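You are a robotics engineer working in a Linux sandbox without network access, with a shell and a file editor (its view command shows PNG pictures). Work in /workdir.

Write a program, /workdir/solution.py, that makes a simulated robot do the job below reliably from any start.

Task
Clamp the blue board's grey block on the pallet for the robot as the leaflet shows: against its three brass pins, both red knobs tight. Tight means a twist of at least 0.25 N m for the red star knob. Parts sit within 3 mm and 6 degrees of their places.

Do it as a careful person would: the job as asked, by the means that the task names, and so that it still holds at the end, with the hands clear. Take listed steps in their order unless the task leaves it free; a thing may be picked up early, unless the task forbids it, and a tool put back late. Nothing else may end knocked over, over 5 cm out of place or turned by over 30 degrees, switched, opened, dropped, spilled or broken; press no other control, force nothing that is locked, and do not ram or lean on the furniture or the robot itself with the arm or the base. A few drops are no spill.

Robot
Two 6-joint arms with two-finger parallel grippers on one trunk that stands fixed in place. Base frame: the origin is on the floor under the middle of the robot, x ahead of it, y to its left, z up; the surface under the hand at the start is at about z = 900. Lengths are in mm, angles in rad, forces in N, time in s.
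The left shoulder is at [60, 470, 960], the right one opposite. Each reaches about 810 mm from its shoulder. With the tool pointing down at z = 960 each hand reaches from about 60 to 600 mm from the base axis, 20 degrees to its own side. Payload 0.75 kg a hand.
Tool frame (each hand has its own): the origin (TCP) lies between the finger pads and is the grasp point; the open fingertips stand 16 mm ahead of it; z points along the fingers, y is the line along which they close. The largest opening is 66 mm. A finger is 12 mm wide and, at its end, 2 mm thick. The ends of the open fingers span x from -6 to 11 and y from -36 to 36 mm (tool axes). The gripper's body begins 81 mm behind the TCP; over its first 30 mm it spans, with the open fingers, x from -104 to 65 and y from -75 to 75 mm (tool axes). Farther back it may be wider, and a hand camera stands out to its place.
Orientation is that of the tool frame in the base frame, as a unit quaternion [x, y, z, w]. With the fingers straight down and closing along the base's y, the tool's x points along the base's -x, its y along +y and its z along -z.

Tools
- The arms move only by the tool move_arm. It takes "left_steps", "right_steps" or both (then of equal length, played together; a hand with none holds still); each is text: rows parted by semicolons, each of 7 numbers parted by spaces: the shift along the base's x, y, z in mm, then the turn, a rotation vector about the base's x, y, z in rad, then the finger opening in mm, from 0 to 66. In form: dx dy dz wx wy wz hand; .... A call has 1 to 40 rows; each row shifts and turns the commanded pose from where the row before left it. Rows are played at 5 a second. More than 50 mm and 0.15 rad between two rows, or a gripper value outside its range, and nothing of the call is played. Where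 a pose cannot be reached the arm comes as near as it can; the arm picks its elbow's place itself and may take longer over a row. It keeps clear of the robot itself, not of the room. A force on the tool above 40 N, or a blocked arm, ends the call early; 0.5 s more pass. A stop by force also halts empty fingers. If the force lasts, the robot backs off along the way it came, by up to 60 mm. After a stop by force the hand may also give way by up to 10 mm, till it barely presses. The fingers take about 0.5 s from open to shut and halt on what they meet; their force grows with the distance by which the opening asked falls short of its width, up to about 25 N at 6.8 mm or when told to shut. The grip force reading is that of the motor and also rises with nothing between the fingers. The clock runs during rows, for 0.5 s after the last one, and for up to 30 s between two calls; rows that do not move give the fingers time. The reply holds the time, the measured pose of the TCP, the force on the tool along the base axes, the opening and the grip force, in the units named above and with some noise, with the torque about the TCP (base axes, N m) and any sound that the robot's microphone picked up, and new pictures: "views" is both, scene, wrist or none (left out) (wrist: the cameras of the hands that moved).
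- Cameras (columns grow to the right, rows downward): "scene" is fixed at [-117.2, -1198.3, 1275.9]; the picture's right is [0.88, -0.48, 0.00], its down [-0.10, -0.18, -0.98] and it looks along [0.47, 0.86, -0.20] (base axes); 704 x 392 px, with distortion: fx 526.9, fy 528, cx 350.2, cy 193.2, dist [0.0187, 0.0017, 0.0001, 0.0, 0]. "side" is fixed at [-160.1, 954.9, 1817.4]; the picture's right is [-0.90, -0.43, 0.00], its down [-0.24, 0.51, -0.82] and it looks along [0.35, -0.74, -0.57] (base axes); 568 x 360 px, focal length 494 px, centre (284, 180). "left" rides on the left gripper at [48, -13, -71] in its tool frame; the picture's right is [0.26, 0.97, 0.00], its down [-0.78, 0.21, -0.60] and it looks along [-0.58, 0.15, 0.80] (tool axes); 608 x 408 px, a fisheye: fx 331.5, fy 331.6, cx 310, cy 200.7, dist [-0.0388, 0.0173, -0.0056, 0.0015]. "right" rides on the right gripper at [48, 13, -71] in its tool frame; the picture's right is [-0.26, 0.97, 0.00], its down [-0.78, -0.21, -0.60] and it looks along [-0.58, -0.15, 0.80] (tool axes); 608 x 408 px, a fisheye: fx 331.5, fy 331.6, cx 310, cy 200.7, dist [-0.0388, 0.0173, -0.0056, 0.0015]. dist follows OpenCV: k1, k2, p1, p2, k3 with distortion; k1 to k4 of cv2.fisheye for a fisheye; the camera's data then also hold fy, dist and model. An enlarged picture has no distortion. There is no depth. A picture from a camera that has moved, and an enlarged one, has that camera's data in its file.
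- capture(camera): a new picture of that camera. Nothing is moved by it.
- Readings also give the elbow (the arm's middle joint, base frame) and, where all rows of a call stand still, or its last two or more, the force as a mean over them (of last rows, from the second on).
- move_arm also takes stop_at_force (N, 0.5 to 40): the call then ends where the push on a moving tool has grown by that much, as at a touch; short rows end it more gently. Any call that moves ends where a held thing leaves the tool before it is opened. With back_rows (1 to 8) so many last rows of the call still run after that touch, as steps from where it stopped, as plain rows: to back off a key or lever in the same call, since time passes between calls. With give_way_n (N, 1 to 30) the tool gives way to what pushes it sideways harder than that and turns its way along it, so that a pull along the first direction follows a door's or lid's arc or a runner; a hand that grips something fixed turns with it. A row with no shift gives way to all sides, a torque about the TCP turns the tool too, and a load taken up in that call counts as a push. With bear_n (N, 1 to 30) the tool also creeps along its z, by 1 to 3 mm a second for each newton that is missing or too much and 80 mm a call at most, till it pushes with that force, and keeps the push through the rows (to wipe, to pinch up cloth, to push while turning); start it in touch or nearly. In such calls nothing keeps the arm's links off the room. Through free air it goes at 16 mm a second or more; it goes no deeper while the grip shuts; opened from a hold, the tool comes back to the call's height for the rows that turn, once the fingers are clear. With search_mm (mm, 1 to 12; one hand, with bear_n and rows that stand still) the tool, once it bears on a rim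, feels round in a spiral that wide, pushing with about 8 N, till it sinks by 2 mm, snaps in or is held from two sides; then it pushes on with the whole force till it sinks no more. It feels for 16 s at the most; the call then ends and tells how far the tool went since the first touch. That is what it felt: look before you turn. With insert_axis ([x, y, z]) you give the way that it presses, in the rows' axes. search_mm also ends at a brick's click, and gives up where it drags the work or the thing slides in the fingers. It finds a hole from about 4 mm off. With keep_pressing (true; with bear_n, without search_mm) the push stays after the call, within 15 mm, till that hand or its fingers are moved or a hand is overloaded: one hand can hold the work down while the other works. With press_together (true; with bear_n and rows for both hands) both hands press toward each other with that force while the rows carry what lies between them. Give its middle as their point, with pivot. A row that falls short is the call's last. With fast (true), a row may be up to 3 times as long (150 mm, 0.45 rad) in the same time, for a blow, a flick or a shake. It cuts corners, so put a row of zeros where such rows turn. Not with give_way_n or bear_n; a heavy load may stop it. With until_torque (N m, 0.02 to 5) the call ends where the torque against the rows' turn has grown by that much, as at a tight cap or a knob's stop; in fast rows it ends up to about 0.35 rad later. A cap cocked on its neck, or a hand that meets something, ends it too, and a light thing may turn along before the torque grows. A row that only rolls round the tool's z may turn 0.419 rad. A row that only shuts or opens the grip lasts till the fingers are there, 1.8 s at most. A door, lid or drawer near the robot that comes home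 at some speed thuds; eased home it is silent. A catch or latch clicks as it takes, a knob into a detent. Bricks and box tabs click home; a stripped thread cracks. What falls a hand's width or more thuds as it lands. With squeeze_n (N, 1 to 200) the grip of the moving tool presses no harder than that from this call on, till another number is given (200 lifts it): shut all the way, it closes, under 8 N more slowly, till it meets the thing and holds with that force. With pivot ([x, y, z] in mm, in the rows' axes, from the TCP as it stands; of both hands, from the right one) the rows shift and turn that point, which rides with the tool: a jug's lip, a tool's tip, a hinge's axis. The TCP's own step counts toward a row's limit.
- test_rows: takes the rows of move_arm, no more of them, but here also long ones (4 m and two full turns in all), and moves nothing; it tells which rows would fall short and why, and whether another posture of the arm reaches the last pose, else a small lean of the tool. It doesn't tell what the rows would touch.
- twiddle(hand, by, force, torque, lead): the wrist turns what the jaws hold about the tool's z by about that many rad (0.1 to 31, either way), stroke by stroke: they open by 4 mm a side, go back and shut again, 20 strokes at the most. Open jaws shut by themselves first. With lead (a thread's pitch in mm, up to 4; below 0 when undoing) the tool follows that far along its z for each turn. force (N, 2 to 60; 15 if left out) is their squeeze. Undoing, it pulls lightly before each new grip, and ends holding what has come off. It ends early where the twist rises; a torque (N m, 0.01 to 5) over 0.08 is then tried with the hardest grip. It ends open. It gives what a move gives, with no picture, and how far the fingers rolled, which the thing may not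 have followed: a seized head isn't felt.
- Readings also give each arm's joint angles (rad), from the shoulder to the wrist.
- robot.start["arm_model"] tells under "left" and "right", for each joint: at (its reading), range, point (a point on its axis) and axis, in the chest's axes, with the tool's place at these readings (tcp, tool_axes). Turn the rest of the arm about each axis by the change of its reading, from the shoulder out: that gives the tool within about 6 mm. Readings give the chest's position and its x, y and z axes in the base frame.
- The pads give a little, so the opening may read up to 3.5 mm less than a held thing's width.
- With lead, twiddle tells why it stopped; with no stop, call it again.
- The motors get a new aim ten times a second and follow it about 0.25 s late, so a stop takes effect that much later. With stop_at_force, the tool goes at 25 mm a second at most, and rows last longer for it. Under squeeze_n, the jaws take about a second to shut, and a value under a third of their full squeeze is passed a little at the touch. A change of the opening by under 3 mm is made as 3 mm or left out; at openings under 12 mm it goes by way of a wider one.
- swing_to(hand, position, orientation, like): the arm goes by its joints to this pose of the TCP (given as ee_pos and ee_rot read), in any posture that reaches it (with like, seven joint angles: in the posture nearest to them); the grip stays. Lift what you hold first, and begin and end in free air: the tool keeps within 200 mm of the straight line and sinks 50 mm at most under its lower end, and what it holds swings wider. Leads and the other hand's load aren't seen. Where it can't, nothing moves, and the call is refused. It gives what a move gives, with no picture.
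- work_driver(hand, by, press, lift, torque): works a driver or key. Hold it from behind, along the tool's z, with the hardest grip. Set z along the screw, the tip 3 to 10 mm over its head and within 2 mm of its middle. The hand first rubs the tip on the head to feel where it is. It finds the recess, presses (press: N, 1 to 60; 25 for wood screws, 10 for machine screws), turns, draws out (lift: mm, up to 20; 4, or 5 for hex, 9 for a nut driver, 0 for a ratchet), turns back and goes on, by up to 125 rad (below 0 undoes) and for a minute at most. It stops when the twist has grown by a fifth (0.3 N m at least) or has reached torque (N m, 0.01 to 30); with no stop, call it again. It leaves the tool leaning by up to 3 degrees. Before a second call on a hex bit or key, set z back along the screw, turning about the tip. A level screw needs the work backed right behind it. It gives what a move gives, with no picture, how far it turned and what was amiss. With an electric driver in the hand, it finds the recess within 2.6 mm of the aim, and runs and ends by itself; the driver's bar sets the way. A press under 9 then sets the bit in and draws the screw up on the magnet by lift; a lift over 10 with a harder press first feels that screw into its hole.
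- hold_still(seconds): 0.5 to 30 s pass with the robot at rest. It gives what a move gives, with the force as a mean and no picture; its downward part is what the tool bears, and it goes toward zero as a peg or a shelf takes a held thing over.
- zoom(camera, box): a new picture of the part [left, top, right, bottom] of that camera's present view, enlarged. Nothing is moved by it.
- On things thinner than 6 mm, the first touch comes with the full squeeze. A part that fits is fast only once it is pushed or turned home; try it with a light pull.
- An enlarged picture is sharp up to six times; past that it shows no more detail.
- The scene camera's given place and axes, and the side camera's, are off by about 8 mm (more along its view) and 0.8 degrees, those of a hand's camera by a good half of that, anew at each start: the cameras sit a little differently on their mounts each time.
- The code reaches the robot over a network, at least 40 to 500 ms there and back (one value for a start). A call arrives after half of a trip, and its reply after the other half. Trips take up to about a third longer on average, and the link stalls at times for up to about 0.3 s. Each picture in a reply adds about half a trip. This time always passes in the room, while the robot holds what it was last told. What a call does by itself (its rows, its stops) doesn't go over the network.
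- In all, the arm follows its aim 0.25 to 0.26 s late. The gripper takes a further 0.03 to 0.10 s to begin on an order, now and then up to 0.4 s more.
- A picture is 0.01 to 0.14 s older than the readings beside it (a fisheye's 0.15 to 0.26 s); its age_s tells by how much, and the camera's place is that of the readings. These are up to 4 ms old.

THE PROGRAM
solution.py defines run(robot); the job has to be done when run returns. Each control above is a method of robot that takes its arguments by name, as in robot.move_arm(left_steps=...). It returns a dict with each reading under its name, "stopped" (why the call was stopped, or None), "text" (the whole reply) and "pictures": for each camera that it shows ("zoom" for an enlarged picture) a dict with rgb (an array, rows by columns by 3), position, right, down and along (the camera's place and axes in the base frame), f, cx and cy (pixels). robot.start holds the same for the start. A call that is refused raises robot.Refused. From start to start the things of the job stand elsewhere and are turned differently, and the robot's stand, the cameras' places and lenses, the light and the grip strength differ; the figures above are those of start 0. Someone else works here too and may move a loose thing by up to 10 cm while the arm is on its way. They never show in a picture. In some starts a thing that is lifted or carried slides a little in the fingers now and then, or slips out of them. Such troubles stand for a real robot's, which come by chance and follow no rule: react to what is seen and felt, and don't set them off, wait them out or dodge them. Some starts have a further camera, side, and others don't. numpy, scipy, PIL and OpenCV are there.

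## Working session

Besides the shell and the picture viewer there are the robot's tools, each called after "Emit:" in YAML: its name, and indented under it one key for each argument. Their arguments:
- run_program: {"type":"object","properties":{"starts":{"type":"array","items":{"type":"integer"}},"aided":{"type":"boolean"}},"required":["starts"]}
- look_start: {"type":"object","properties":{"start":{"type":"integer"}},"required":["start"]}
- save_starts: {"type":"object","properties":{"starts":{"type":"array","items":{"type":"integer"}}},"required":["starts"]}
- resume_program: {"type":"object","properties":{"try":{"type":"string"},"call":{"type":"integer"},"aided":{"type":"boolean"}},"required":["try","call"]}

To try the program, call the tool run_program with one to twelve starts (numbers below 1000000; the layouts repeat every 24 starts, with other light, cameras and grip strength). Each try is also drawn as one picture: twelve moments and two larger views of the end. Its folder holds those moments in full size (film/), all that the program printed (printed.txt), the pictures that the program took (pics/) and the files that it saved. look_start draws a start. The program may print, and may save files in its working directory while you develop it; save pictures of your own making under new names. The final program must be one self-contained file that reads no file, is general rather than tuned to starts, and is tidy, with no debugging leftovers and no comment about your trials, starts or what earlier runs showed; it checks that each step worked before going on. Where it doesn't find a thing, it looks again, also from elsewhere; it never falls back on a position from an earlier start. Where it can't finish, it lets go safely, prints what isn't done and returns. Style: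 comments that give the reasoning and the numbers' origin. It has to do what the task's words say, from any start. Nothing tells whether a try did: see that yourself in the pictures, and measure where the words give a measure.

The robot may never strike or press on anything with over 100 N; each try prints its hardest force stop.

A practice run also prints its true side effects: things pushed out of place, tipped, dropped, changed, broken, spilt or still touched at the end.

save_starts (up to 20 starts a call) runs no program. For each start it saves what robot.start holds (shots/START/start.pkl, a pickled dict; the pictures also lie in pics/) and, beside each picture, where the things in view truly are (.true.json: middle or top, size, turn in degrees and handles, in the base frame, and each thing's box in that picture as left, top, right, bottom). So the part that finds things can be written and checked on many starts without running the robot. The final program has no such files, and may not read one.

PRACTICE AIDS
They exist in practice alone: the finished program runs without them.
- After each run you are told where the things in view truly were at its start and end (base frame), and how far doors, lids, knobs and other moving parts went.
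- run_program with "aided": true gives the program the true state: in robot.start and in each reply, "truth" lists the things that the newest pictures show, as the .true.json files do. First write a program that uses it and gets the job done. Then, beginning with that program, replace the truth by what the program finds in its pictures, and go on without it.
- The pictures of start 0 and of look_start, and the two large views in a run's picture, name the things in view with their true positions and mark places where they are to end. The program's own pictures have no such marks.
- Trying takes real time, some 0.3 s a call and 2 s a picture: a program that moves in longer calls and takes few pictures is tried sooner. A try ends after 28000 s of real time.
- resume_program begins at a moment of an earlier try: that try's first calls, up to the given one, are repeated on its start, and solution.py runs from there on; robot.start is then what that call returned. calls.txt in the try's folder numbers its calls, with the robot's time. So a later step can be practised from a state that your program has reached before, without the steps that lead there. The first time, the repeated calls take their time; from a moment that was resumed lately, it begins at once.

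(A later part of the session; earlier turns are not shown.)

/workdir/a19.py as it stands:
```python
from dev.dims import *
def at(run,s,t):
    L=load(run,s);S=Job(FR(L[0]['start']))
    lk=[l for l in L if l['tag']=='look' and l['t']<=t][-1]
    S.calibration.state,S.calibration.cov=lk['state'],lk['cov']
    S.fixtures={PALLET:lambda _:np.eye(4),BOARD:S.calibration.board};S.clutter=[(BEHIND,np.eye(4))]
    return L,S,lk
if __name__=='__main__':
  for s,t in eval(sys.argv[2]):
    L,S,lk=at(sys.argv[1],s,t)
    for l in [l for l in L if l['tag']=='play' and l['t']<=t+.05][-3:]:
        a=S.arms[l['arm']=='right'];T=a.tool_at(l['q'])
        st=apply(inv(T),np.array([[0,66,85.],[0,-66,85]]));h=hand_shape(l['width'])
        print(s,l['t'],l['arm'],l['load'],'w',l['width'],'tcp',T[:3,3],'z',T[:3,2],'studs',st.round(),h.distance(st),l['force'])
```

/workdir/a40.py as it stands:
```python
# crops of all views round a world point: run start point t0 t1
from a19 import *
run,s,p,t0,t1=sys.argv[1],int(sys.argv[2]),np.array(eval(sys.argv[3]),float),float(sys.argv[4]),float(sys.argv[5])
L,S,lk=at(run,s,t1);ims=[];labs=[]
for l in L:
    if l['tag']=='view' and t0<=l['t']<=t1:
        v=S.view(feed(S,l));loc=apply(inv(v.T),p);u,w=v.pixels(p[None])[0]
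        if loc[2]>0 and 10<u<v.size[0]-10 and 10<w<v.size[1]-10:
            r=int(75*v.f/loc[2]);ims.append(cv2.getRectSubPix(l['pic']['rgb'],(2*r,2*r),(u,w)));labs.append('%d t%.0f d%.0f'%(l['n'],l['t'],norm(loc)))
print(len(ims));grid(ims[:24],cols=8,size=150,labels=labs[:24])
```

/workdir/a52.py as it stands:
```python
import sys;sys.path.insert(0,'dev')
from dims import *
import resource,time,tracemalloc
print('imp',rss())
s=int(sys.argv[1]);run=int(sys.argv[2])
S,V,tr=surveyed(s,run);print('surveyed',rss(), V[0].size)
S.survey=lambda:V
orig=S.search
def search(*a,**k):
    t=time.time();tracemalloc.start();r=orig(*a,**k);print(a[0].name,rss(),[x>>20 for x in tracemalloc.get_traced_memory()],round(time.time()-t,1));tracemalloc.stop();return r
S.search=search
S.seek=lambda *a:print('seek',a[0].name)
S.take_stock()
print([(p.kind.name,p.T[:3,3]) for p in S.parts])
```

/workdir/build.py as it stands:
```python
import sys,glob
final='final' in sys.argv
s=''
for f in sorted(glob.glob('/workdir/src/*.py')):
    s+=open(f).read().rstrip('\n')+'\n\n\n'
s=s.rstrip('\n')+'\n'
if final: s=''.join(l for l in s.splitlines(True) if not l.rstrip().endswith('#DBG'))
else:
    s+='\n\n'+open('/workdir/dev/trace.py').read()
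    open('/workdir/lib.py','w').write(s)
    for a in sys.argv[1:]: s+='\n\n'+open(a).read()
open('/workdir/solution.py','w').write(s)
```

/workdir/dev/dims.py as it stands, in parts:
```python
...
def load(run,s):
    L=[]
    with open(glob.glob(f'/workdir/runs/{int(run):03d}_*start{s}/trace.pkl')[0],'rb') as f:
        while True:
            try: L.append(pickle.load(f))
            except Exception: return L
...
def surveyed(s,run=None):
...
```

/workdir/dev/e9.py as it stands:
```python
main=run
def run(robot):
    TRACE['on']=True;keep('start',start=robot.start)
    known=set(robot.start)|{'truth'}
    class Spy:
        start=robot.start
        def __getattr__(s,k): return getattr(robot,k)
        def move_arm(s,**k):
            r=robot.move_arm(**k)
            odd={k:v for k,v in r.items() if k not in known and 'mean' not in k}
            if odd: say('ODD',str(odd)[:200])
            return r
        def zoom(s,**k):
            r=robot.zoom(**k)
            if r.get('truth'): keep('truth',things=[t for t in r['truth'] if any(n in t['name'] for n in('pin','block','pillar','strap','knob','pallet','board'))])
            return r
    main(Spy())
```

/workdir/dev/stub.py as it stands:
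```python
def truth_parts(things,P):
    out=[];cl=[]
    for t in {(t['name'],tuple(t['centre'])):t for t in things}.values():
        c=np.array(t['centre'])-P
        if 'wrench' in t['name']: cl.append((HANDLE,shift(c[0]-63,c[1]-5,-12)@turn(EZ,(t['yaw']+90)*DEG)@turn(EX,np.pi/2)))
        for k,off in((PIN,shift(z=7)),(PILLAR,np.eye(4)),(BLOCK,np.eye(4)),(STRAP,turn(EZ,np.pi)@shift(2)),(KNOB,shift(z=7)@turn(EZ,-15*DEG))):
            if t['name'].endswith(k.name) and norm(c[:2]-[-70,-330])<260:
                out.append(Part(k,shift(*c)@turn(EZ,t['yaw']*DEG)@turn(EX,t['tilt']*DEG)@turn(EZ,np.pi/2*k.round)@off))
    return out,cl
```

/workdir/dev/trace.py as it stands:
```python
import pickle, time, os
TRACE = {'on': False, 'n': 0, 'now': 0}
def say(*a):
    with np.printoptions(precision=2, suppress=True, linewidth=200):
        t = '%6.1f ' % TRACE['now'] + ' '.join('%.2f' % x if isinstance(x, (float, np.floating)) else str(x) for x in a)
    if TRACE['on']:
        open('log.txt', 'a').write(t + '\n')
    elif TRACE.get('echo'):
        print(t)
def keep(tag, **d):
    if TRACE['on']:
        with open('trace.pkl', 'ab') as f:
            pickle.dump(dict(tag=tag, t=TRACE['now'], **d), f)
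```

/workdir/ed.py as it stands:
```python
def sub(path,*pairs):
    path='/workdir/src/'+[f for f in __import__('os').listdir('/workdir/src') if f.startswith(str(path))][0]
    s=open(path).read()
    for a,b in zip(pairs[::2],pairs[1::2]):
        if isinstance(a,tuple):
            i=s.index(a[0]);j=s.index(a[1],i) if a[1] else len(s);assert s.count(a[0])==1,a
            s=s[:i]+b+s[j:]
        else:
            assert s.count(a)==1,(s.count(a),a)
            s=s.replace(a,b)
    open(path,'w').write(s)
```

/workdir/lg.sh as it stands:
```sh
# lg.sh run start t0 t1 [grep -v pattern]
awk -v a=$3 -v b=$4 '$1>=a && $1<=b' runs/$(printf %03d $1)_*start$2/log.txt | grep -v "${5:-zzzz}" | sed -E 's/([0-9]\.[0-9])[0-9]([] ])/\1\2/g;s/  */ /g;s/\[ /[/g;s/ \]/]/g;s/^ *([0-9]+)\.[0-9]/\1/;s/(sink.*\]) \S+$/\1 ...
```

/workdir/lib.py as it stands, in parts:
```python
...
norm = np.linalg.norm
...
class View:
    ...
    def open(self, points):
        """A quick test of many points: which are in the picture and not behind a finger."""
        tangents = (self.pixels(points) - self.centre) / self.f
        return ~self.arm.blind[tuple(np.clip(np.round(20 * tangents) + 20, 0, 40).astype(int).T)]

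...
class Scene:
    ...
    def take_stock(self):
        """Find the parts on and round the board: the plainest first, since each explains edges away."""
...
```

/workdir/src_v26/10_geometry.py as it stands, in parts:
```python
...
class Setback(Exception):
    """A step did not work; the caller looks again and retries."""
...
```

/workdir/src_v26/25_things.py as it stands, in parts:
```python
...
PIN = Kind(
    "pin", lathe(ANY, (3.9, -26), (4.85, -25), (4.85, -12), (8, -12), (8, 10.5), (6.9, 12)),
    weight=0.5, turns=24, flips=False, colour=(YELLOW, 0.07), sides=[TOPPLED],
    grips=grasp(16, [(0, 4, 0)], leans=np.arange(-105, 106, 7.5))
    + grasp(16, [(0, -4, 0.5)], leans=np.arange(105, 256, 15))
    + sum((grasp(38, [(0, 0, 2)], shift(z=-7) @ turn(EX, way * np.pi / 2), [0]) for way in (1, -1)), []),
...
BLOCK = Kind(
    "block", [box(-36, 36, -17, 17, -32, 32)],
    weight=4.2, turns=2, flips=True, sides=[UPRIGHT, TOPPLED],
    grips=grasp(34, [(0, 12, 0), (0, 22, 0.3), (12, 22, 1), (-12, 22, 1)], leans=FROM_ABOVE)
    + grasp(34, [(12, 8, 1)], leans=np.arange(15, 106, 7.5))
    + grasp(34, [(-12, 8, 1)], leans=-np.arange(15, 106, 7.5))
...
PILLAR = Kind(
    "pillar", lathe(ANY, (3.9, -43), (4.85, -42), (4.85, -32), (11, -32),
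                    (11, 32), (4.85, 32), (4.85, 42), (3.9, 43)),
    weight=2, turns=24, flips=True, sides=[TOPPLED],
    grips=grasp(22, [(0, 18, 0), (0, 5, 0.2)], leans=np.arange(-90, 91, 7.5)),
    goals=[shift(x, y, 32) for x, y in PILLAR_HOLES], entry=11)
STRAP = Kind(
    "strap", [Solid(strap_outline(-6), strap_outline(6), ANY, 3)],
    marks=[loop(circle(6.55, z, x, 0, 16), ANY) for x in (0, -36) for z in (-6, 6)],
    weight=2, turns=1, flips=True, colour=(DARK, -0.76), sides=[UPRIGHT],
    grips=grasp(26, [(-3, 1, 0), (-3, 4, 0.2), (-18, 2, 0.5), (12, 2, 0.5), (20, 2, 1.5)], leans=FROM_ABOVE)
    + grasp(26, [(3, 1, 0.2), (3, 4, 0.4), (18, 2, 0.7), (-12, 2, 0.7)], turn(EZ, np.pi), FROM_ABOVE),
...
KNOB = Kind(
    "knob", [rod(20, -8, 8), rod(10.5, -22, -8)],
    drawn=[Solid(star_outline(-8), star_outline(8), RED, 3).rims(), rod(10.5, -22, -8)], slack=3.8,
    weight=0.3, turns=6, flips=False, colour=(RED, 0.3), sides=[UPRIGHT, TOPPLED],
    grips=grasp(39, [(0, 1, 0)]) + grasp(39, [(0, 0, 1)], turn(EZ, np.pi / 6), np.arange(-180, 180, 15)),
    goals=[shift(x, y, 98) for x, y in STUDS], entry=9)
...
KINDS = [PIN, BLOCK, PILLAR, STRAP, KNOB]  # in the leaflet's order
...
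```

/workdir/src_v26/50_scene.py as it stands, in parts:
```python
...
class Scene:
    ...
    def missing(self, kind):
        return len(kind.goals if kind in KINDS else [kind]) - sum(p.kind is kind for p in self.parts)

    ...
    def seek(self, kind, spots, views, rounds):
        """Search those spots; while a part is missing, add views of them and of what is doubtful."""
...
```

```bash
cd /workdir; export OMP_NUM_THREADS=1 OPENBLAS_NUM_THREADS=1; python3 a52.py 58 26 | tail -1; ./lg.sh 26 58 1400 1700 | grep -E "search|SETBACK|SURVEY|refit|plan|MOVE" | head -30; python3 a40.py 026 58 "-24,-146,0" 0 78
```

```text
[('knob', array([  -0.07, -365.14,   18.78])), ('knob', array([   0.24, -444.78,   18.59])), ('strap', array([-124.72, -418.08,    9.73])), ('strap', array([ -64.93, -418.11,    9.42])), ('block', array([ -62.62, -260.21,   28.5 ])), ('handle', array([  74.01, -326.36,   -9.58])), ('tin', array([ 131.49, -440.36,    0.43])), ('pin', array([-181.3 , -239.29,    1.91])), ('pin', array([-122.56, -310.12,    8.71])), ('pin', array([ -26.71, -130.08,    8.05])), ('pillar', array([-181.06, -383.61,   19.34]))]
1423 search pin 21069 18 0.39@[-207. -210. -17.] 0.31@[-53. -121. -16.] 0.30@[-53. 5. 9.] 0.29@[-194. -212. -17.]
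1423 plan pin [-122. -310. 8.] 4 4.6l>[25. 22. 12.] 4.6l>[25. -22. 12.] 4.6l>[0. 44. 12.]
1423 plan pin [-181. -240. 1.] 4 4.6l>[25. 22. 12.] 4.1l>[25. -22. 12.] 4.5l>[0. 44. 12.]
1423 plan pin [-207. -210. -17.] 63 9.8l>[25. 22. 12.] 10.6l>[25. -22. 12.] 8.7l>[0. 44. 12.]
1423 MOVE pin left 22.2 28.0 [-122. -310. 8.] [25. 22. 12.]
1457 refit [147] pin 81 0.4 [-0.7 0.1 0.0 0.1 0.2 0.]
1496 refit [151] pin 83 0.6 [0.1 0.0 -0.5 0.1 -0.0 0.]
1496 plan pin [-181. -240. 1.] 3 3.1l>[25. -22. 12.] 3.4l>[0. 44. 12.]
1496 plan pin [-207. -210. -17.] 12 6.8l>[25. -22. 12.] 6.0l>[0. 44. 12.]
1496 MOVE pin left 6.5 28.0 [-181. -240. 1.] [25. -22. 12.]
1503 refit [152] pin 90 0.6 [-1.2 -0.8 0.1 0.3 -0.0 -0.]
1533 refit [157] pin 90 0.6 [-0.0 -0.1 -0.2 0.0 -0.1 -0.]
1533 plan pin [-207. -210. -17.] 2 6.0l>[0. 44. 12.]
1533 MOVE pin left 36.0 28.0 [-207. -210. -17.] [0. 44. 12.]
1539 refit [158] pin 107 0.6 [-0.4 -0.9 0.5 0. -0.3 0.1]
1578 refit [163] pin 0 0.0 [0. 0. 0. 0. 0. 0.]
1585 refit [164, 165] pin 192 0.7 [-0.2 -0.1 0.1 -0.1 -0.0 -0.]
1585 plan block [-62. -260. 28.] 2 5.7l>[0. 0. 32.]
1585 MOVE block left 37.3 46.0 [-62. -260. 28.] [0. 0. 32.]
1592 refit [166] block 52 0.6 [-0.1 0.1 -0.9 0.2 -0.2 -0.0]
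1633 refit [170] block 52 0.6 [-0.4 0.7 -0.5 0.0 -0.1 0.2]
1633 plan pillar [-181. -384. 19.] 3 4.4l>[0. 102. 32.] 4.4l>[0. -102. 32.]
1633 plan pillar [-24. -144. -1.] 3 5.6l>[0. 102. 32.] 5.6l>[0. -102. 32.]
1633 MOVE pillar left 37.0 34.0 [-181. -384. 19.] [0. 102. 32.]
1646 refit [171] pillar 118 0.6 [-0.0 0.2 0.5 -0.9 -0.3 -0.]
1694 refit [176] pillar 114 0.7 [-0.2 -0.0 0.2 -0.2 0.5 0.]
1694 plan pillar [-24. -144. -1.] 2 5.6l>[0. -102. 32.]
1694 MOVE pillar left 10.1 34.0 [-24. -144. -1.] [0. -102. 32.]
1699 refit [177] pillar 162 0.5 [-0.4 -1.4 1.5 -0.5 0.2 -0.4]
9
```

```bash
cd /workdir; cat src/25_things.py; cat src/70_job.py
```

```text
# ---------------------------------------------------------------- the things
# The program works in the pallet's frame: origin in the middle of its top, x away
# from the robot, y to the left. Sizes are those of the kit, measured in close-ups.

BENCH, BOARD_TOP = -24.0, -4.2  # the pallet is 24 thick, the board 20
PIN_HOLES = [(25.4, 22), (25.4, -22), (0, 44.4)]  # the one between the others comes first
PILLAR_HOLES = [(0, 102), (0, -102)]
STUDS = [(0, 66), (0, -66)]
STUD_TOP = 85.0
BOARD_HOLES = [(-60, 25), (-60, 75), (-60, 125), (60, 60), (60, 120)]

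STUD_RODS = [rod(4.7, 0, STUD_TOP, DARK, x, y, 5) for x, y in STUDS]
PALLET = Shape(
    "pallet", [box(-65, 65, -125, 125, BENCH, 0)] + STUD_RODS, drawn=STUD_RODS,
    marks=[loop(oblong(-62, -48, -125, 125, 0), YELLOW, 6),
           loop(oblong(-65, 65, -125, 125, 0), ANY, 12)]
    + [loop(circle(6.05, 0, x, y, 16), DARK) for x, y in PIN_HOLES + PILLAR_HOLES]
    + [loop(circle(4.75, 0, x, y, 16), DARK) for x in (-36, 36) for y in (-110, 110)])
# The board's sides may lie in deep shade, so only its top is sure to be blue.
SLAB = box(-95, 95, -150, 150, -20, 0, ANY, 12)
BOARD = Shape(
    "board", [SLAB] + [box(-80, 18, y - 3, y + 3, 0, 7) for y in (-111, -65)], drawn=[SLAB], slack=0.8,
    marks=[loop(oblong(-95, 95, -150, 150, 0), BLUE, 6)]
    + [loop(circle(5.5, -0.55, x, y, 16), DARK) for x, y in BOARD_HOLES])


def lathe(tint, *profile):
    """The solids of a round thing, from pairs of radius and height, bottom up."""
    return [Solid(circle(*a), circle(*b), tint, 2.5)
            for a, b in zip(profile, profile[1:]) if b[1] > a[1]]


def strap_outline(z):
    """From the stud's hole, the heel is 48 long and the tapered nose 44."""
    return np.c_[[-48, 26, 44, 44, 26, -48], [-13, -13, -7, 7, 13, 13], np.full(6, float(z))]


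def star_outline(z):
    """Six lobes of radius 20, with notches between them down to 16.6."""
    angles = (60 * np.arange(6)[:, None] + [-5.7, 5.7, 16.6, 43.4]).ravel() * DEG
    radii = np.tile([16.6, 16.6, 20, 20], 6)
    return np.c_[radii * np.cos(angles), radii * np.sin(angles), np.full(24, z)]


class Loose(Shape):
    """A thing that may lie anywhere, any way up.

    turns: how many turns about z leave it alike; flips: whether it is alike upside down.
    colour: a tint, and the least share of it that the thing shows in any light.
    """

    def __init__(self, name, solids, turns, flips, colour=(ANY, 0), **more):
        super().__init__(name, solids, **more)
        self.colour, self.round, self.foot = colour, turns > 6, -self.corners[:, 2].min()
        self.twins = turn(EZ, 2 * np.pi * np.arange(turns) / turns)
        if flips:
            self.twins = np.vstack([self.twins, self.twins @ turn(EX, np.pi)])


def grasp(width, holds, frame=np.eye(4), leans=np.arange(-180, 180, 7.5)):
    """Grips that close along a frame's y on that width, as rows of pose, width and cost.

    holds: x, z and cost of the places to grip. The fingertips, 16 mm ahead of the TCP
    and 2.5 mm aside, should reach well past them.
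    """
    return [(frame @ shift(x, 0, z) @ turn(EY, np.pi + lean * DEG) @ shift(-2.5, 0, past - 16),
             width, cost + shallow)
            for x, z, cost in holds for past, shallow in ((9, 0), (4.5, 0.6)) for lean in leans]


class Kind(Loose):
    """A kind of part, which stands upright in its own frame.

    weight: in N. goals: its places on the pallet. entry: how far it sinks there after the
    first touch. sides: the ways in which it may be laid down on a flat surface.
    """

    def __init__(self, name, solids, weight, grips, goals, entry, sides, **more):
        super().__init__(name, solids, **more)
        self.weight, self.goals, self.entry, self.sides = weight, goals, entry, sides
        self.grips, self.widths, self.grip_costs = (np.array(column) for column in zip(*grips))


# A grip costs more the farther it is from a part's centre of mass or from its flat faces.
UPRIGHT, TOPPLED, FROM_ABOVE = np.eye(4), turn(EY, np.pi / 2), np.arange(-75, 76, 7.5)
PIN = Kind(
    "pin", lathe(ANY, (3.9, -26), (4.85, -25), (4.85, -12), (8, -12), (8, 10.5), (6.9, 12)),
    weight=0.5, turns=24, flips=False, colour=(YELLOW, 0.07), sides=[TOPPLED],
    grips=grasp(16, [(0, 4, 0)], leans=np.arange(-105, 106, 7.5))
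    + grasp(16, [(0, -4, 0.5)], leans=np.arange(105, 256, 15))
    + sum((grasp(38, [(0, 0, 2)], shift(z=-7) @ turn(EX, way * np.pi / 2), [0]) for way in (1, -1)), []),
    goals=[shift(x, y, 12) for x, y in PIN_HOLES], entry=14)
BLOCK = Kind(
    "block", [box(-36, 36, -17, 17, -32, 32)],
    weight=4.2, turns=2, flips=True, sides=[UPRIGHT, TOPPLED],
    grips=grasp(34, [(0, 12, 0), (0, 22, 0.3), (12, 22, 1), (-12, 22, 1)], leans=FROM_ABOVE)
    + grasp(34, [(12, 8, 1)], leans=np.arange(15, 106, 7.5))
    + grasp(34, [(-12, 8, 1)], leans=-np.arange(15, 106, 7.5))
    + grasp(64, [(15, 4, 3)], turn(EX, np.pi / 2), np.arange(0, 76, 7.5))
    + grasp(64, [(-15, 4, 3)], turn(EX, np.pi / 2), -np.arange(0, 76, 7.5)),
    goals=[shift(0.4, 0.4, 32) @ turn(EZ, np.pi / 2)], entry=0)
PILLAR = Kind(
    "pillar", lathe(ANY, (3.9, -43), (4.85, -42), (4.85, -32), (11, -32),
                    (11, 32), (4.85, 32), (4.85, 42), (3.9, 43)),
    weight=2, turns=24, flips=True, sides=[TOPPLED],
    grips=grasp(22, [(0, 18, 0), (0, 5, 0.2)], leans=np.arange(-90, 91, 7.5)),
    goals=[shift(x, y, 32) for x, y in PILLAR_HOLES], entry=11)
STRAP = Kind(
    "strap", [Solid(strap_outline(-6), strap_outline(6), ANY, 3)],
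    marks=[loop(circle(6.55, z, x, 0, 16), ANY) for x in (0, -36) for z in (-6, 6)],
    weight=2, turns=1, flips=True, colour=(DARK, -0.76), sides=[UPRIGHT],
    grips=grasp(26, [(-3, 1, 0), (-3, 4, 0.2), (-18, 2, 0.5), (12, 2, 0.5), (20, 2, 1.5)], leans=FROM_ABOVE)
    + grasp(26, [(3, 1, 0.2), (3, 4, 0.4), (18, 2, 0.7), (-12, 2, 0.7)], turn(EZ, np.pi), FROM_ABOVE),
    goals=[shift(x, y, 70) @ turn(EZ, -np.sign(y) * np.pi / 2) for x, y in STUDS], entry=21)
KNOB = Kind(
    "knob", [rod(20, -8, 8), rod(10.5, -22, -8)],
    drawn=[Solid(star_outline(-8), star_outline(8), RED, 3).rims(), rod(10.5, -22, -8)], slack=3.8,
    weight=0.3, turns=6, flips=False, colour=(RED, 0.3), sides=[UPRIGHT, TOPPLED],
    grips=grasp(39, [(0, 1, 0)]) + grasp(39, [(0, 0, 1)], turn(EZ, np.pi / 6), np.arange(-180, 180, 15)),
    goals=[shift(x, y, 98) for x, y in STUDS], entry=9)
KNOB_SPINS = turn(EZ, np.arange(0, 60, 15) * DEG)  # a knob fits its stud at any turn
KINDS = [PIN, BLOCK, PILLAR, STRAP, KNOB]  # in the leaflet's order

# Things that are only kept clear of: the wrench's red grip, the swarf tin, and the room
# behind the pallet, where the leaflet leans back.
HANDLE = Loose("handle", [rod(10.7, -55, 55, RED)], 24, True, (RED, 0.3))
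TIN = Loose("tin", [Solid(circle(41, -25), circle(45, 25), step=6)], 24, True)
BEHIND = Shape("behind", [Solid(oblong(108, 390, -260, 200, BENCH), oblong(215, 390, -260, 200, 250),
                                step=200)])
# Until the parts are found, the hands stay higher than any of them stands.
UNSEEN = Shape("unseen", [box(-500, 800, -900, 900, BENCH, 100, step=900)])


def hand_shape(opening, sight=False):
    """The gripper in the tool frame; for sight, only what its own camera sees."""
    def section(side, x0, x1, inner, outer, z):
        return oblong(x0, x1, *sorted(side * (opening / 2 + y) for y in (inner, outer)), z)

    solids = []
    for side in (1, -1):
        solids += [Solid(section(side, -21.9, 19.1, 5.5, 26.6, -40),
                         section(side, -2.25, 7.75, 0.05, 1.7, 16.1), DARK, 2.5),
                   Solid(section(side, -29, 28, 7, 28, -78), section(side, -29, 28, 5.5, 28, -40))]
    if sight:
        return Shape("fingers", solids, drawn=[tip.outline_above(-24) for tip in solids[::2]])
    # The fingers' rail, the camera, the housing opposite it, and the motor with the wrist.
    return Shape("hand", solids + [box(*size, step=10) for size in (
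        (-44, 32, -78, 78, -107, -76), (28, 68, -30, 30, -98, -66),
        (-120, -40, -26, 26, -140, -91), (-47, 34, -40, 40, -235, -100))])


@lru_cache(None)
def hand_points(*openings):
    """Points on the gripper at each of those openings, without those that lie inside it."""
    hands = map(hand_shape, openings)
    return np.unique(np.vstack([hand.points[hand.distance(hand.points) > -4.1] for hand in hands]), axis=0)
# ---------------------------------------------------------------- the job

PITCH = 1.5  # of the M10 studs


class Job(Scene):
    """The steps of the leaflet. Each is checked, and what has gone wrong is planned anew."""

    failures = 0  # tries in a row that brought no part to its place

    def holds(self, arm, since):
        """Make sure that the fingers still have their load; the pads give up to 3.5 mm."""
        part = arm.load
        if part and not -6 < arm.width - part.width < 3:
            arm.load = None
            self.lose(part, "is not in the fingers", np.linspace(since[:3, 3], arm.tool[:3, 3], 8))

    def check_load(self, arm):
        """See in a close-up how the load sits in the fingers; tell how far it has slid."""
        part, tool = arm.load, arm.tool
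        self.holds(arm, tool)
        local = apply(inv(arm.camera(arm.posture)) @ tool @ part.held, part.kind.corners)
        tangents = local[:, :2] / local[:, 2:]
        half = min(np.ptp(tangents, axis=0).max() / 2 + 0.15, 0.75)
        view = self.view(arm, (tangents.min(0) + tangents.max(0)) / 2, half)
        # It can slide along the pads and turn between them: a little, or else farther.
        doubts = [spread([slide, 0.5, slide, 0.015, twist, 0.015], tool[:3, :3])
                  for slide, twist in ((2, 0.05), (5, 0.2))]
        fit = nearby_fit(part.kind, tool @ part.held, *doubts, [view], self.things())
        say("   load", view.number, part.kind.name, fit.seen, fit.merit, gap(part.held, inv(tool) @ fit.T) * [1, 1, 1, 57, 57, 57])  #DBG
        keep("fit", n=view.number, cam=view.T, tool=tool, kind=part.kind.name, T=fit.T, T0=tool @ part.held, load=True)  #DBG
        before = apply(part.held, part.kind.corners)
        if fit.merit > 0.25:
            part.held = inv(tool) @ fit.T
        return norm(apply(part.held, part.kind.corners) - before, axis=1).max()

    def hover(self, arm, part, grip):
        """Bring the open hand over a part, and see that it and those round it are as they were."""
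        cleared = []
        while True:
            view = self.go(arm, arm.solve(part.T @ grip))
            doubted = [part] * (not self.refit(part, [view])) + self.doubted(view)
            doubted = [other for other in doubted if other not in cleared]
            if not doubted:
                return
            self.confirm(doubted[0])
            cleared.append(doubted[0])

    def pick(self, move):
        """Grip a part and lift it clear of its hole."""
        arm, part = move.arm, move.part
        self.hover(arm, part, move.grip)
        arm.fingers(move.opening)
        arm.reach(part.T @ move.grip)
        arm.fingers(0)
        say("   shut", arm.width, arm.push, arm.reply[arm.name + "_grasp_force"])  #DBG
        # The pads centre the part and square it up; along them it stays as it was met.
        aside = gap(inv(move.grip), inv(arm.tool) @ part.T)
        part.held = nudge(inv(move.grip), aside * [1, 0, 1, 0, 1, 0])
        arm.load, part.width = part, move.width
        self.holds(arm, part.T)
        risen = arm.rise(part.kind.entry + 15)
        say("   lifted", arm.width, gap(part.T, arm.tool @ part.held)[:3], arm.push)  #DBG
        self.holds(arm, part.T)
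        if risen < 8:
            raise Setback(f"the {part.kind.name} does not come up")

    def descend(self, arm, seat, foot, entry, snug=False):
        """Lower the load till it stalls; return the height left.

        The hand then goes slack, with the lag that it had in free air, which is returned too.
        """
        lag, free = arm.lag, arm.push
        height = due = gap(seat, arm.tool @ foot)[2]
        # In free air, friction may hold the hand back by 10 mm. The last 2.5 mm the load may drop.
        while height > 0.5 and height - due < (14 if height > 2.5 else 4) and arm.push < free + 9:
            # Once it has entered, the hole steers it, and the hand only keeps it upright.
            due = min(due + 0.5, height) - 3
            height = arm.sink(seat, foot, 3, 0.6 * np.repeat([height > entry - 2, 1], 3))[2]
            self.holds(arm, seat)
        # A leaning hand may slide back as it sets down; what has to sit snug is steered home again.
        for _ in range(4):
            if snug and height < 3.5 and gap(seat, arm.tool @ foot)[:2].min() < -1.2:
                height = arm.sink(seat, foot, max(height, 0))[2]
                say("      snug", height)  #DBG
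        arm.bear(foot, -arm.load.kind.weight * EZ, lag)
        say("      eased", gap(seat, arm.tool @ foot) * [1, 1, 1, 57, 57, 57], arm.push, arm.force)  #DBG
        return height, lag

    def lower(self, arm, place, T):
        """Seat the load at T; tell whether it is seated."""
        part, kind, entry = arm.load, arm.load.kind, place.entry
        special = kind if place.goal is not None else None
        if special is KNOB:
            T, entry = shift(z=entry) @ T, 0
        seat = shift(z=apply(T, kind.corners)[:, 2].min() - T[2, 3]) @ T
        foot = part.held @ inv(T) @ seat
        if special is BLOCK:
            # Down past the pins with 2.5 mm to spare, then lightly against them.
            for height in 32, 8:
                arm.reach(shift(-2.5, -2.5, height) @ seat, foot, 1, 3)
            seat = shift(0.7, 0.7) @ seat
            for _ in range(2):
                arm.sink(seat, foot, 0)
            return abs(self.descend(arm, seat, foot, -np.inf, snug=True)[0]) < 3.5
        # A hole takes what comes within 2 mm of its middle. After a miss, try beside it.
        for aside in (0, 0), (1, -1), (-1, 1):
            arm.reach(shift(*aside, entry + 4.5) @ seat, foot, 0.8, 2)
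            height, lag = self.descend(arm, shift(*aside) @ seat, foot, entry)
            # A peg that is half in slides home when it is let go.
            down = -3.5 < height < max(3.5, kind.round * entry / 2)
            if down and norm(gap(seat, arm.tool @ foot)[:2]) < 5:
                say("   put", part.kind.name, gap(seat, arm.tool @ foot) * [1, 1, 1, 57, 57, 57])  #DBG
                return special is not KNOB or self.start_thread(arm, seat[:3, 3], foot, lag)
            say("      PECK", gap(seat, arm.tool @ foot)[:3])  #DBG
            arm.rise(max(entry + 6 - height, 5))
        return False

    @staticmethod
    def swing(arm, axis, angle, begin=None, aside=(0, 0), **options):
        """Turn the hand about an upright axis, rising or sinking as the thread does; return the turn.

        Over the first 25 degrees it also moves aside by that much.
        """
        angles = np.linspace(0, angle, int(abs(angle) / 0.05) + 2)
        middles = axis[:2] + np.outer(np.minimum(np.abs(angles) / (25 * DEG), 1), aside)
        screw = shift(*middles.T, PITCH * angles / (2 * np.pi)) @ turn(EZ, angles) @ shift(*-axis[:2])
        begin = arm.tool if begin is None else begin
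        arm.follow(arm.solve(screw @ begin), **options)
        return angle / 2 + wrap(yaw_of((arm.tool @ inv(begin))[:, 0]) - angle / 2)

    def start_thread(self, arm, axis, foot, lag):
        """Turn the knob while it bears on its stud, and try with a light pull whether it has caught."""
        arm.bear(foot, -4 * EZ, lag)
        self.swing(arm, axis, -FIRST_TURN, pace=18, rest=1)
        level = arm.tool[2, 3]
        # Friction takes an unknown share of the pull, which so has to grow till it shows in the reading.
        for force in 7, 12, 17:
            arm.bear(foot, force * EZ, lag)
            say("      pull", arm.tool[2, 3] - level, arm.push, arm.force)  #DBG
            caught = arm.tool[2, 3] < level + 3
            if not caught or arm.push < -6:
                break
        arm.bear(foot, np.zeros(3), lag)
        return caught

    def release(self, arm, T, opening):
        """Let the load go at T, draw back and see that it is there."""
        part, arm.load = arm.load, None
        part.T, part.held = T, None
        arm.fingers(opening)
        if not self.refit(part, [self.go(arm, arm.posture)]):
            self.confirm(part)

    def put(self, arm, places):
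        """Put the load down at one of the places, or else at a rest."""
        part, kind = arm.load, arm.load.kind
        for attempt in range(8):
            self.check_load(arm)
            terrain = self.terrain()
            choice = (attempt < 4 and landing(arm, places, terrain)
                      or landing(arm, rests(self, kind, terrain), terrain))
            if not choice:
                raise Setback(f"the {kind.name} sits too badly in the fingers")
            (place, T, opening), since = choice, arm.tool
            height = 36 if kind is BLOCK else place.entry + 20  # the block passes over the pins, 24 high
            over = arm.tool_at(arm.raised(arm.solve(T @ inv(part.held)), height))
            try:
                self.go(arm, arm.solve(over), 0)
                self.holds(arm, since)
                if arm.tool[2, 3] > over[2, 3] + 20:
                    arm.reach(over, sideways=3, vertical=6)
                    self.look(arm)
                if self.check_load(arm) > 2.5:
                    continue
                if self.lower(arm, place, T):
                    break
            except Blocked as trouble:
                print(f"Setback: {trouble}.")
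                say("SETBACK", trouble)  #DBG
            self.holds(arm, since)
            arm.rise(place.entry + 10)
        else:
            raise Setback(f"the {kind.name} does not go into its place")
        if kind is KNOB and place.goal is not None:
            part.goal = place.goal  # it has withstood a pull, so it is on its thread
            T = shift(*T[:3, 3] + place.entry * EZ) @ turn(EZ, yaw_of((arm.tool @ part.held)[:, 0]))
        self.release(arm, T, opening)

    def tighten(self, arm, axis, room):
        """Turn on in small steps, by room at most; return the turn and whether the knob is tight.

        The twist grows by 0.025 N m a degree, and friction adds up to 0.25 to its reading, so 0.6 is
        enough. Leaning fingers may slip round the knob before that: then it has to level off over 0.45.
        """
        turned, twists = 0, [0, 0, 0]
        for _ in range(int(min(room, 40 * DEG) / (2.5 * DEG))):
            turned += self.swing(arm, axis, -2.5 * DEG, rest=1)
            twists.append(arm.torque[2])
            say("      tighten", turned / DEG, arm.width, arm.force, arm.torque)  #DBG
            if min(twists[-2:]) > 0.6 or np.mean(twists[-4:]) > 0.45 and twists[-1] < twists[-2]:
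                return turned, True
        return turned, False

    def follow_pallet(self, knob):
        """A knob cannot leave its stud: if it is seen beside it, turning it has slid the pallet."""
        slid = shift(*knob.T[:2, 3] - STUDS[knob.goal])
        self.calibration.state, knob.T = self.calibration.centred_on(slid, self.arms), inv(slid) @ knob.T

    def screw_down(self, knob):
        """Turn a knob clockwise, stroke by stroke, till it is tight on its strap."""
        arm, grip, high, low = widest_swing(self, knob)
        axis, yaw, creep = KNOB.goals[knob.goal][:3, 3], None, np.zeros(2)
        say("SCREW", arm.name, np.arccos(-grip[2, 2]) / DEG, high / DEG, low / DEG)  #DBG
        # The thread is six turns long; the strokes are enough for twelve.
        for _ in range(int(24 * np.pi / max(high - low - 30 * DEG, 30 * DEG))):
            # The pads lie flat on a lobe, or across two, every 30 degrees.
            lobe = yaw_of(knob.T[:, 0])
            start = high - (high - lobe + 5 * DEG) % (30 * DEG) + 5 * DEG
            if yaw is None:
                self.hover(arm, knob, turn(EZ, start - lobe) @ grip)
            else:
                around = shift(*knob.T[:3, 3]) @ turn(EZ, yaw) @ grip
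                self.swing(arm, axis, start - yaw, around, pace=35, rest=2)
                if arm.stopped or not self.refit(knob, [self.look(arm)]):
                    raise Setback("the hand has lost the knob")
                creep += knob.T[:2, 3] - axis[:2]
            self.follow_pallet(knob)
            arm.reach(shift(*knob.T[:3, 3]) @ turn(EZ, start) @ grip, np.eye(4), 1.5, 2.5)
            arm.fingers(0)
            if abs(arm.width - KNOB.widths[0]) > 7:
                raise Setback("the hand has lost the knob")
            # The hand's true arc is a mm or two off the planned one; if the pallet creeps, steer against it.
            aside = -unit(creep) * np.clip(0.8 * (norm(creep) - 1), 0, 3)
            yaw = start + self.swing(arm, axis, low - start, aside=aside, pace=25, until_torque=0.3)
            say("   stroke", (yaw - start) / DEG, knob.T[2, 3], arm.width, arm.force, arm.torque, arm.stopped, creep)  #DBG
            tight = False
            if arm.stopped or arm.torque[2] > 0.3:
                turned, tight = self.tighten(arm, axis, yaw - low)
                yaw += turned
            knob.T = knob.T @ turn(EZ, yaw - start)
            knob.T[2, 3] = max(knob.T[2, 3] + PITCH * (yaw - start) / (2 * np.pi), axis[2])
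            arm.fingers(62)
            self.calibration.unsettle(PALLET, self.arms, 2 if tight else 0.3)
            if tight:
                arm.rise(40)
                self.confirm(knob)
                self.follow_pallet(knob)
                if knob.T[2, 3] > axis[2] + 3:
                    raise Setback("a knob is stiff before it bears on its strap")
                knob.tight = True
                return
        raise Setback("a knob does not get tight")

    def note_goals(self):
        """Mark the parts that are at a goal, with some of the task's 3 mm and 6 degrees in hand."""
        for part in self.parts:
            # A part in a hole, on a stud or under a clamp is surer of its place than any view is.
            leeway, part.goal = 1 if part.goal is None else 2.5, None
            limits = np.array([7.5, 7.5, 2.5 * leeway])
            if part.kind is BLOCK:  # It has no hole. Unless it touches its pins, it is set anew a few times.
                limits[:2] = 1.7 if leeway == 1 and self.failures < 4 else limits[2]
            for number, goal in enumerate(part.kind.goals if part.kind in KINDS else []):
                off = part.T[:3, 3] - goal[:3, 3]
                if part.kind is KNOB:  # anywhere along its thread
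                    off[2] -= np.clip(off[2], 0, KNOB.entry)
                axes = [2] if part.kind.round or part.kind is KNOB else [0, 2]
                askew = norm((goal @ part.kind.twins - part.T)[:, :3, axes], axis=1).max(1).min()
                if norm(off / limits) < 1 and askew < 5 * DEG * leeway:
                    part.goal = number

    def carry(self, move, places):
        """Make a move. Of the places, any with the same goal as its own will do."""
        say("MOVE", move.part.kind.name, move.arm.name, np.arccos(-(move.part.T @ move.grip)[2, 2].clip(-1, 1)) / DEG, move.opening, move.part.T[:3, 3].round(), move.place.T[:3, 3].round())  #DBG
        self.pick(move)
        self.put(move.arm, [place for place in places if place.goal == move.place.goal] or [move.place])

    def advance(self, kind):
        """Bring a part of this kind one move nearer to a free goal."""
        own = [part for part in self.parts if part.kind is kind]
        spins = KNOB_SPINS if kind is KNOB else [UPRIGHT]
        wishes = [[Place(T @ spin, kind.entry, number) for spin in spins]
                  for number, T in enumerate(kind.goals) if all(part.goal != number for part in own)]
        for margin in 1, 0:
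            offers = [plan(self, part, wishes, margin, max(self.failures - 2, 0))
                      for part in own if part.goal is None]
            # Share out the goals as cheaply as may be; easy parts go first and so make room for the rest.
            shares = [[offer[n] for n, offer in enumerate(order)] for order in permutations(offers)]
            costs = np.minimum([[move.cost for move in share] for share in shares], 1000)
            for move in shares[np.argmin(costs @ 0.9 ** np.arange(len(offers)))]:
                if np.isfinite(move.cost):
                    return self.carry(move, sum(wishes, []))
        raise Setback(f"no {kind.name} lies so that it can be gripped")

    def assemble(self):
        """Do whatever comes next in the leaflet, till nothing is left."""
        undone = None
        while self.failures < 12:
            self.find_lost()
            self.note_goals()
            self.failures = 0 if undone not in (None, self.undone()) else self.failures + 1
            undone = self.undone()
            keep("state", state=self.calibration.state, cov=self.calibration.cov, parts=[(p.kind.name, p.T, p.held, p.goal, p.tight) for p in self.parts])  #DBG
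            slack = [p for p in self.parts if p.kind is KNOB and p.goal is not None and not p.tight]
            left = [kind for kind in KINDS if any(p.kind is kind and p.goal is None for p in self.parts)]
            if slack:
                self.screw_down(slack[0])
            elif left:
                self.advance(left[0])
            else:
                return self.inspect()

    def inspect(self):
        """Look the finished pallet over from three sides."""
        parts, views = [part for part in self.parts if part.kind in KINDS], []
        points = np.vstack([apply(part.T, part.kind.points[::9]) for part in parts])
        for _ in range(3):
            views.append(self.look_at(points, 220, views))
        for part in parts:
            if not self.refit(part, views):
                self.confirm(part)
        self.note_goals()
        if self.undone():
            raise Setback("a part is out of place")

    def undone(self):
        """What is not done, in words."""
        self.note_goals()
        counts = [(kind, sum(p.kind is kind and p.goal is not None and (p.tight or kind is not KNOB)
                             for p in self.parts)) for kind in KINDS]
        return ", ".join(f"{len(kind.goals) - done} x {kind.name}" for kind, done in counts
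                         if done < len(kind.goals))

    def let_go(self):
        """Set down what is held, on whatever is under it, and draw the hand back."""
        for arm in self.out:
            with suppress(Setback):
                self.holds(arm, arm.tool)
                if arm.load:
                    self.descend(arm, shift(z=BENCH - arm.tool[2, 3]) @ arm.tool, np.eye(4), np.inf)
            with suppress(Setback):
                if arm.load:
                    self.release(arm, arm.tool @ arm.load.held, min(arm.load.width + 8, 66))
                else:
                    arm.fingers(max(arm.opening, min(arm.width + 10, 66)))
                    arm.rise(30)


def run(robot):
    """Do the job, going on after each setback from what is then seen, and end with the hands clear."""
    job = Job(robot)
    for _ in range(25):
        try:
            if not job.surveyed:
                job.take_stock()
            job.assemble()
            break
        except (Setback, robot.Refused, np.linalg.LinAlgError) as trouble:
            print(f"Setback: {trouble}.")
            say("SETBACK", trouble)  #DBG
            job.let_go()
            # When nothing works several times running, the picture of the bench may be wrong.
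            job.failures += 1
            job.surveyed &= job.failures not in (7, 8)
    for arm in job.arms:
        with suppress(Setback):
            job.park(arm)
    print(f"Not done: {job.undone()}." if job.undone() else "The block is clamped.")
```

View /workdir/m.png

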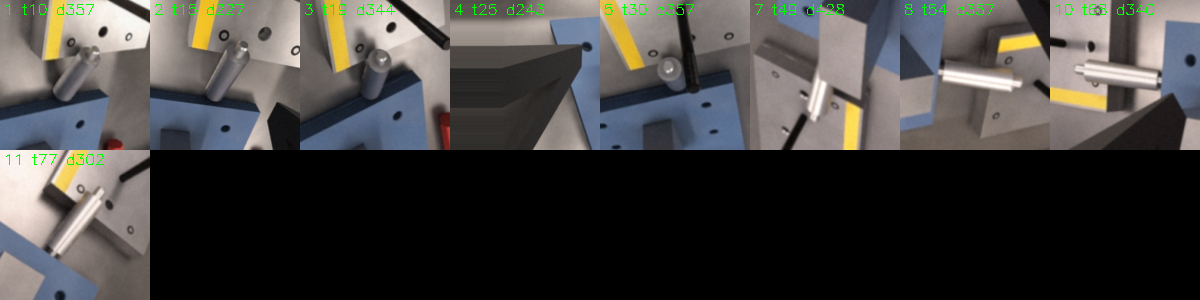

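```bash
cd /workdir; export OMP_NUM_THREADS=1 OPENBLAS_NUM_THREADS=1; cat > e.py <<'E'
from ed import sub
sub(37,'''"""For 12 directions, each pixel's distance from an edge that no known thing explains."""''',
'''"""For 12 directions, the distance (in quarter pixels) from an edge that no known thing explains."""''',
'''        self.distances = np.array([cv2.distanceTransform(~mask, cv2.DIST_L2, 3) for mask in sorted_edges])
        self.distances[:, [0, -1]] = self.distances[:, :, [0, -1]] = 99
''','''        self.distances = np.array([cv2.convertScaleAbs(cv2.distanceTransform(~mask, cv2.DIST_L2, 3), alpha=4)
                                   for mask in sorted_edges])
        self.distances[:, [0, -1]] = self.distances[:, :, [0, -1]] = 255
''',
'self.distances[k, v, u] / (1 + slack * scale)','self.distances[k, v, u] / (4 + 4 * slack * scale)')
sub(50,'''        for kind in KNOB, STRAP, BLOCK, PIN, PILLAR:
            self.search(kind, spots[off < 125], views)
        self.surveyed = True
        for kind in filter(self.missing, KINDS[::-1]):
            self.seek(kind, spots, views, 2)
''','''        self.surveyed = True
        for kind in KNOB, STRAP, BLOCK, PILLAR, PIN:  # The pins come last, since a pillar's end is like one.
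            self.search(kind, spots[off < 125], views)
            self.seek(kind, spots, views, 2)
''','''            if self.missing(kind):
                raise Setback(f"a {kind.name} is nowhere to be seen")''','''            if self.missing(kind):
                self.surveyed = False  # It may have been taken for another thing.
                raise Setback(f"a {kind.name} is nowhere to be seen")''')
E
python3 e.py; python3 build.py dev/e9.py; python3 a52.py 58 26; ls runs | tr '\n' ' '; df -h . | tail -1
```

```text
imp (79, 79)
surveyed (409, 154) [608 608]
knob (409, 189) [0, 75] 7.6
strap (409, 171) [0, 86] 6.2
block (409, 204) [0, 117] 6.2
handle (409, 189) [0, 75] 3.2
tin (409, 189) [0, 75] 3.5
knob (409, 189) [0, 0] 0.0
seek knob
strap (409, 189) [0, 0] 0.0
seek strap
block (409, 189) [0, 0] 0.0
seek block
pillar (409, 218) [0, 117] 6.0
seek pillar
pin (409, 197) [0, 93] 12.7
seek pin
[('knob', array([  -0.07, -365.14,   18.78])), ('knob', array([   0.24, -444.78,   18.59])), ('strap', array([-124.72, -418.08,    9.73])), ('strap', array([ -64.93, -418.11,    9.42])), ('block', array([ -62.62, -260.21,   28.5 ])), ('handle', array([  74.08, -326.31,   -9.7 ])), ('tin', array([ 131.44, -440.43,    0.52])), ('pillar', array([-181.14, -383.68,   19.03])), ('pillar', array([ -24.76, -145.84,    1.12])), ('pin', array([-181.29, -239.29,    1.89])), ('pin', array([-122.55, -309.62,    8.16]))]
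002_start0 003_start6 004_start6 005_start4 005_start6 005_start7 006_start3 007_start0 007_start1 008_start0 008_start10 008_start2 008_start4 008_start6 008_start9 009_start0 009_start4 010_start0 011_start0 012_start1 012_start10 012_start11 012_start2 012_start3 012_start5 012_start6 012_start7 012_start8 012_start9 013_start0 013_start11 013_start2 013_start4 013_start6 013_start9 014_start2 014_start6 015_start0 015_start1 015_start11 015_start3 015_start5 015_start9 016_start0 016_start1 016_start2 016_start3 016_start5 016_start6 016_start7 016_start9 017_start0 018_start0 019_start0 020_start0 021_start0 022_start0 023_start10 023_start11 023_start24 023_start27 023_start29 023_start33 023_start4 023_start8 024_start12 024_start13 024_start14 024_start15 024_start16 024_start17 025_start18 025_start19 025_start20 025_start21 025_start22 025_start23 025_start36 025_start39 026_start47 026_start48 026_start49 026_start50 026_start51 026_start52 026_start53 026_start54 026_start55 026_start56 026_start57 026_start58 /dev/vda        252G   15G   67G  19% /
```

```bash
cd /workdir; export OMP_NUM_THREADS=1 OPENBLAS_NUM_THREADS=1; cat > e.py <<'E'
from ed import sub
sub(50,'''        for kind in KNOB, STRAP, BLOCK, PILLAR, PIN:  # The pins come last, since a pillar's end is like one.
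''','''        for kind in KINDS[::-1]:  # The pins come last, since a pillar's end is like one.
''','for kind in filter(self.missing, KINDS):','for kind in filter(self.missing, KINDS[::-1]):')
E
python3 e.py; python3 build.py dev/e9.py
cat > a53.py <<'E'
import sys;sys.path.insert(0,'dev')
from dims import *
import lib,time
if os.environ.get('VAR'): exec(open(os.environ['VAR']).read(),lib.__dict__)
for a in sys.argv[1:]:
    run,s=map(int,a.split(':'))
    L=load(run,s);st=[l for l in L if l['tag']=='state'];ref=[(n,T[:3,3]) for n,T,*_ in st[0]['parts']] if st else [];del L
    S,V,tr=surveyed(s,run);S.survey=lambda:V;t=time.time();notes=[]
    def seek(kind,spots,views,r):
        if S.missing(kind):
            d=S.search(kind,spots,views,30);notes.append(kind.name+('+' if not S.missing(kind) else ' MISSING '+' '.join(f"{f.merit:.2f}@{f.T[:3,3].round()}" for f in d[:2])))
    S.seek=seek;S.take_stock()
    got=[(p.kind.name,p.T[:3,3]) for p in S.parts]
    diff=lambda A,B:[(n,p.round().tolist()) for n,p in A if not any(m==n and norm(p-q)<7 for m,q in B)]
    print(a,round(time.time()-t),notes,'lack',diff(ref,got),'extra',diff(got,ref) if ref else '?',flush=True)
E
A="16:0 16:1 16:2 16:3 16:5 16:6 16:7 16:9 23:10 23:11 23:24 23:27 23:29 23:33 23:4 23:8 24:12 24:13 24:14 24:15 24:16"; B="24:17 25:18 25:19 25:20 25:21 25:22 25:23 25:36 25:39 26:47 26:48 26:49 26:50 26:51 26:53 26:54 26:55 26:56 26:57 26:58"; echo $A > setA; echo $B > setB
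(python3 a53.py $A > o1.txt 2>&1 &  python3 a53.py $B > o2.txt 2>&1; wait); cat o1.txt o2.txt
```

```text
Still running in the background as job /tmp/bash_jobs.1000/35afee0ea745 (pid 8454).
```

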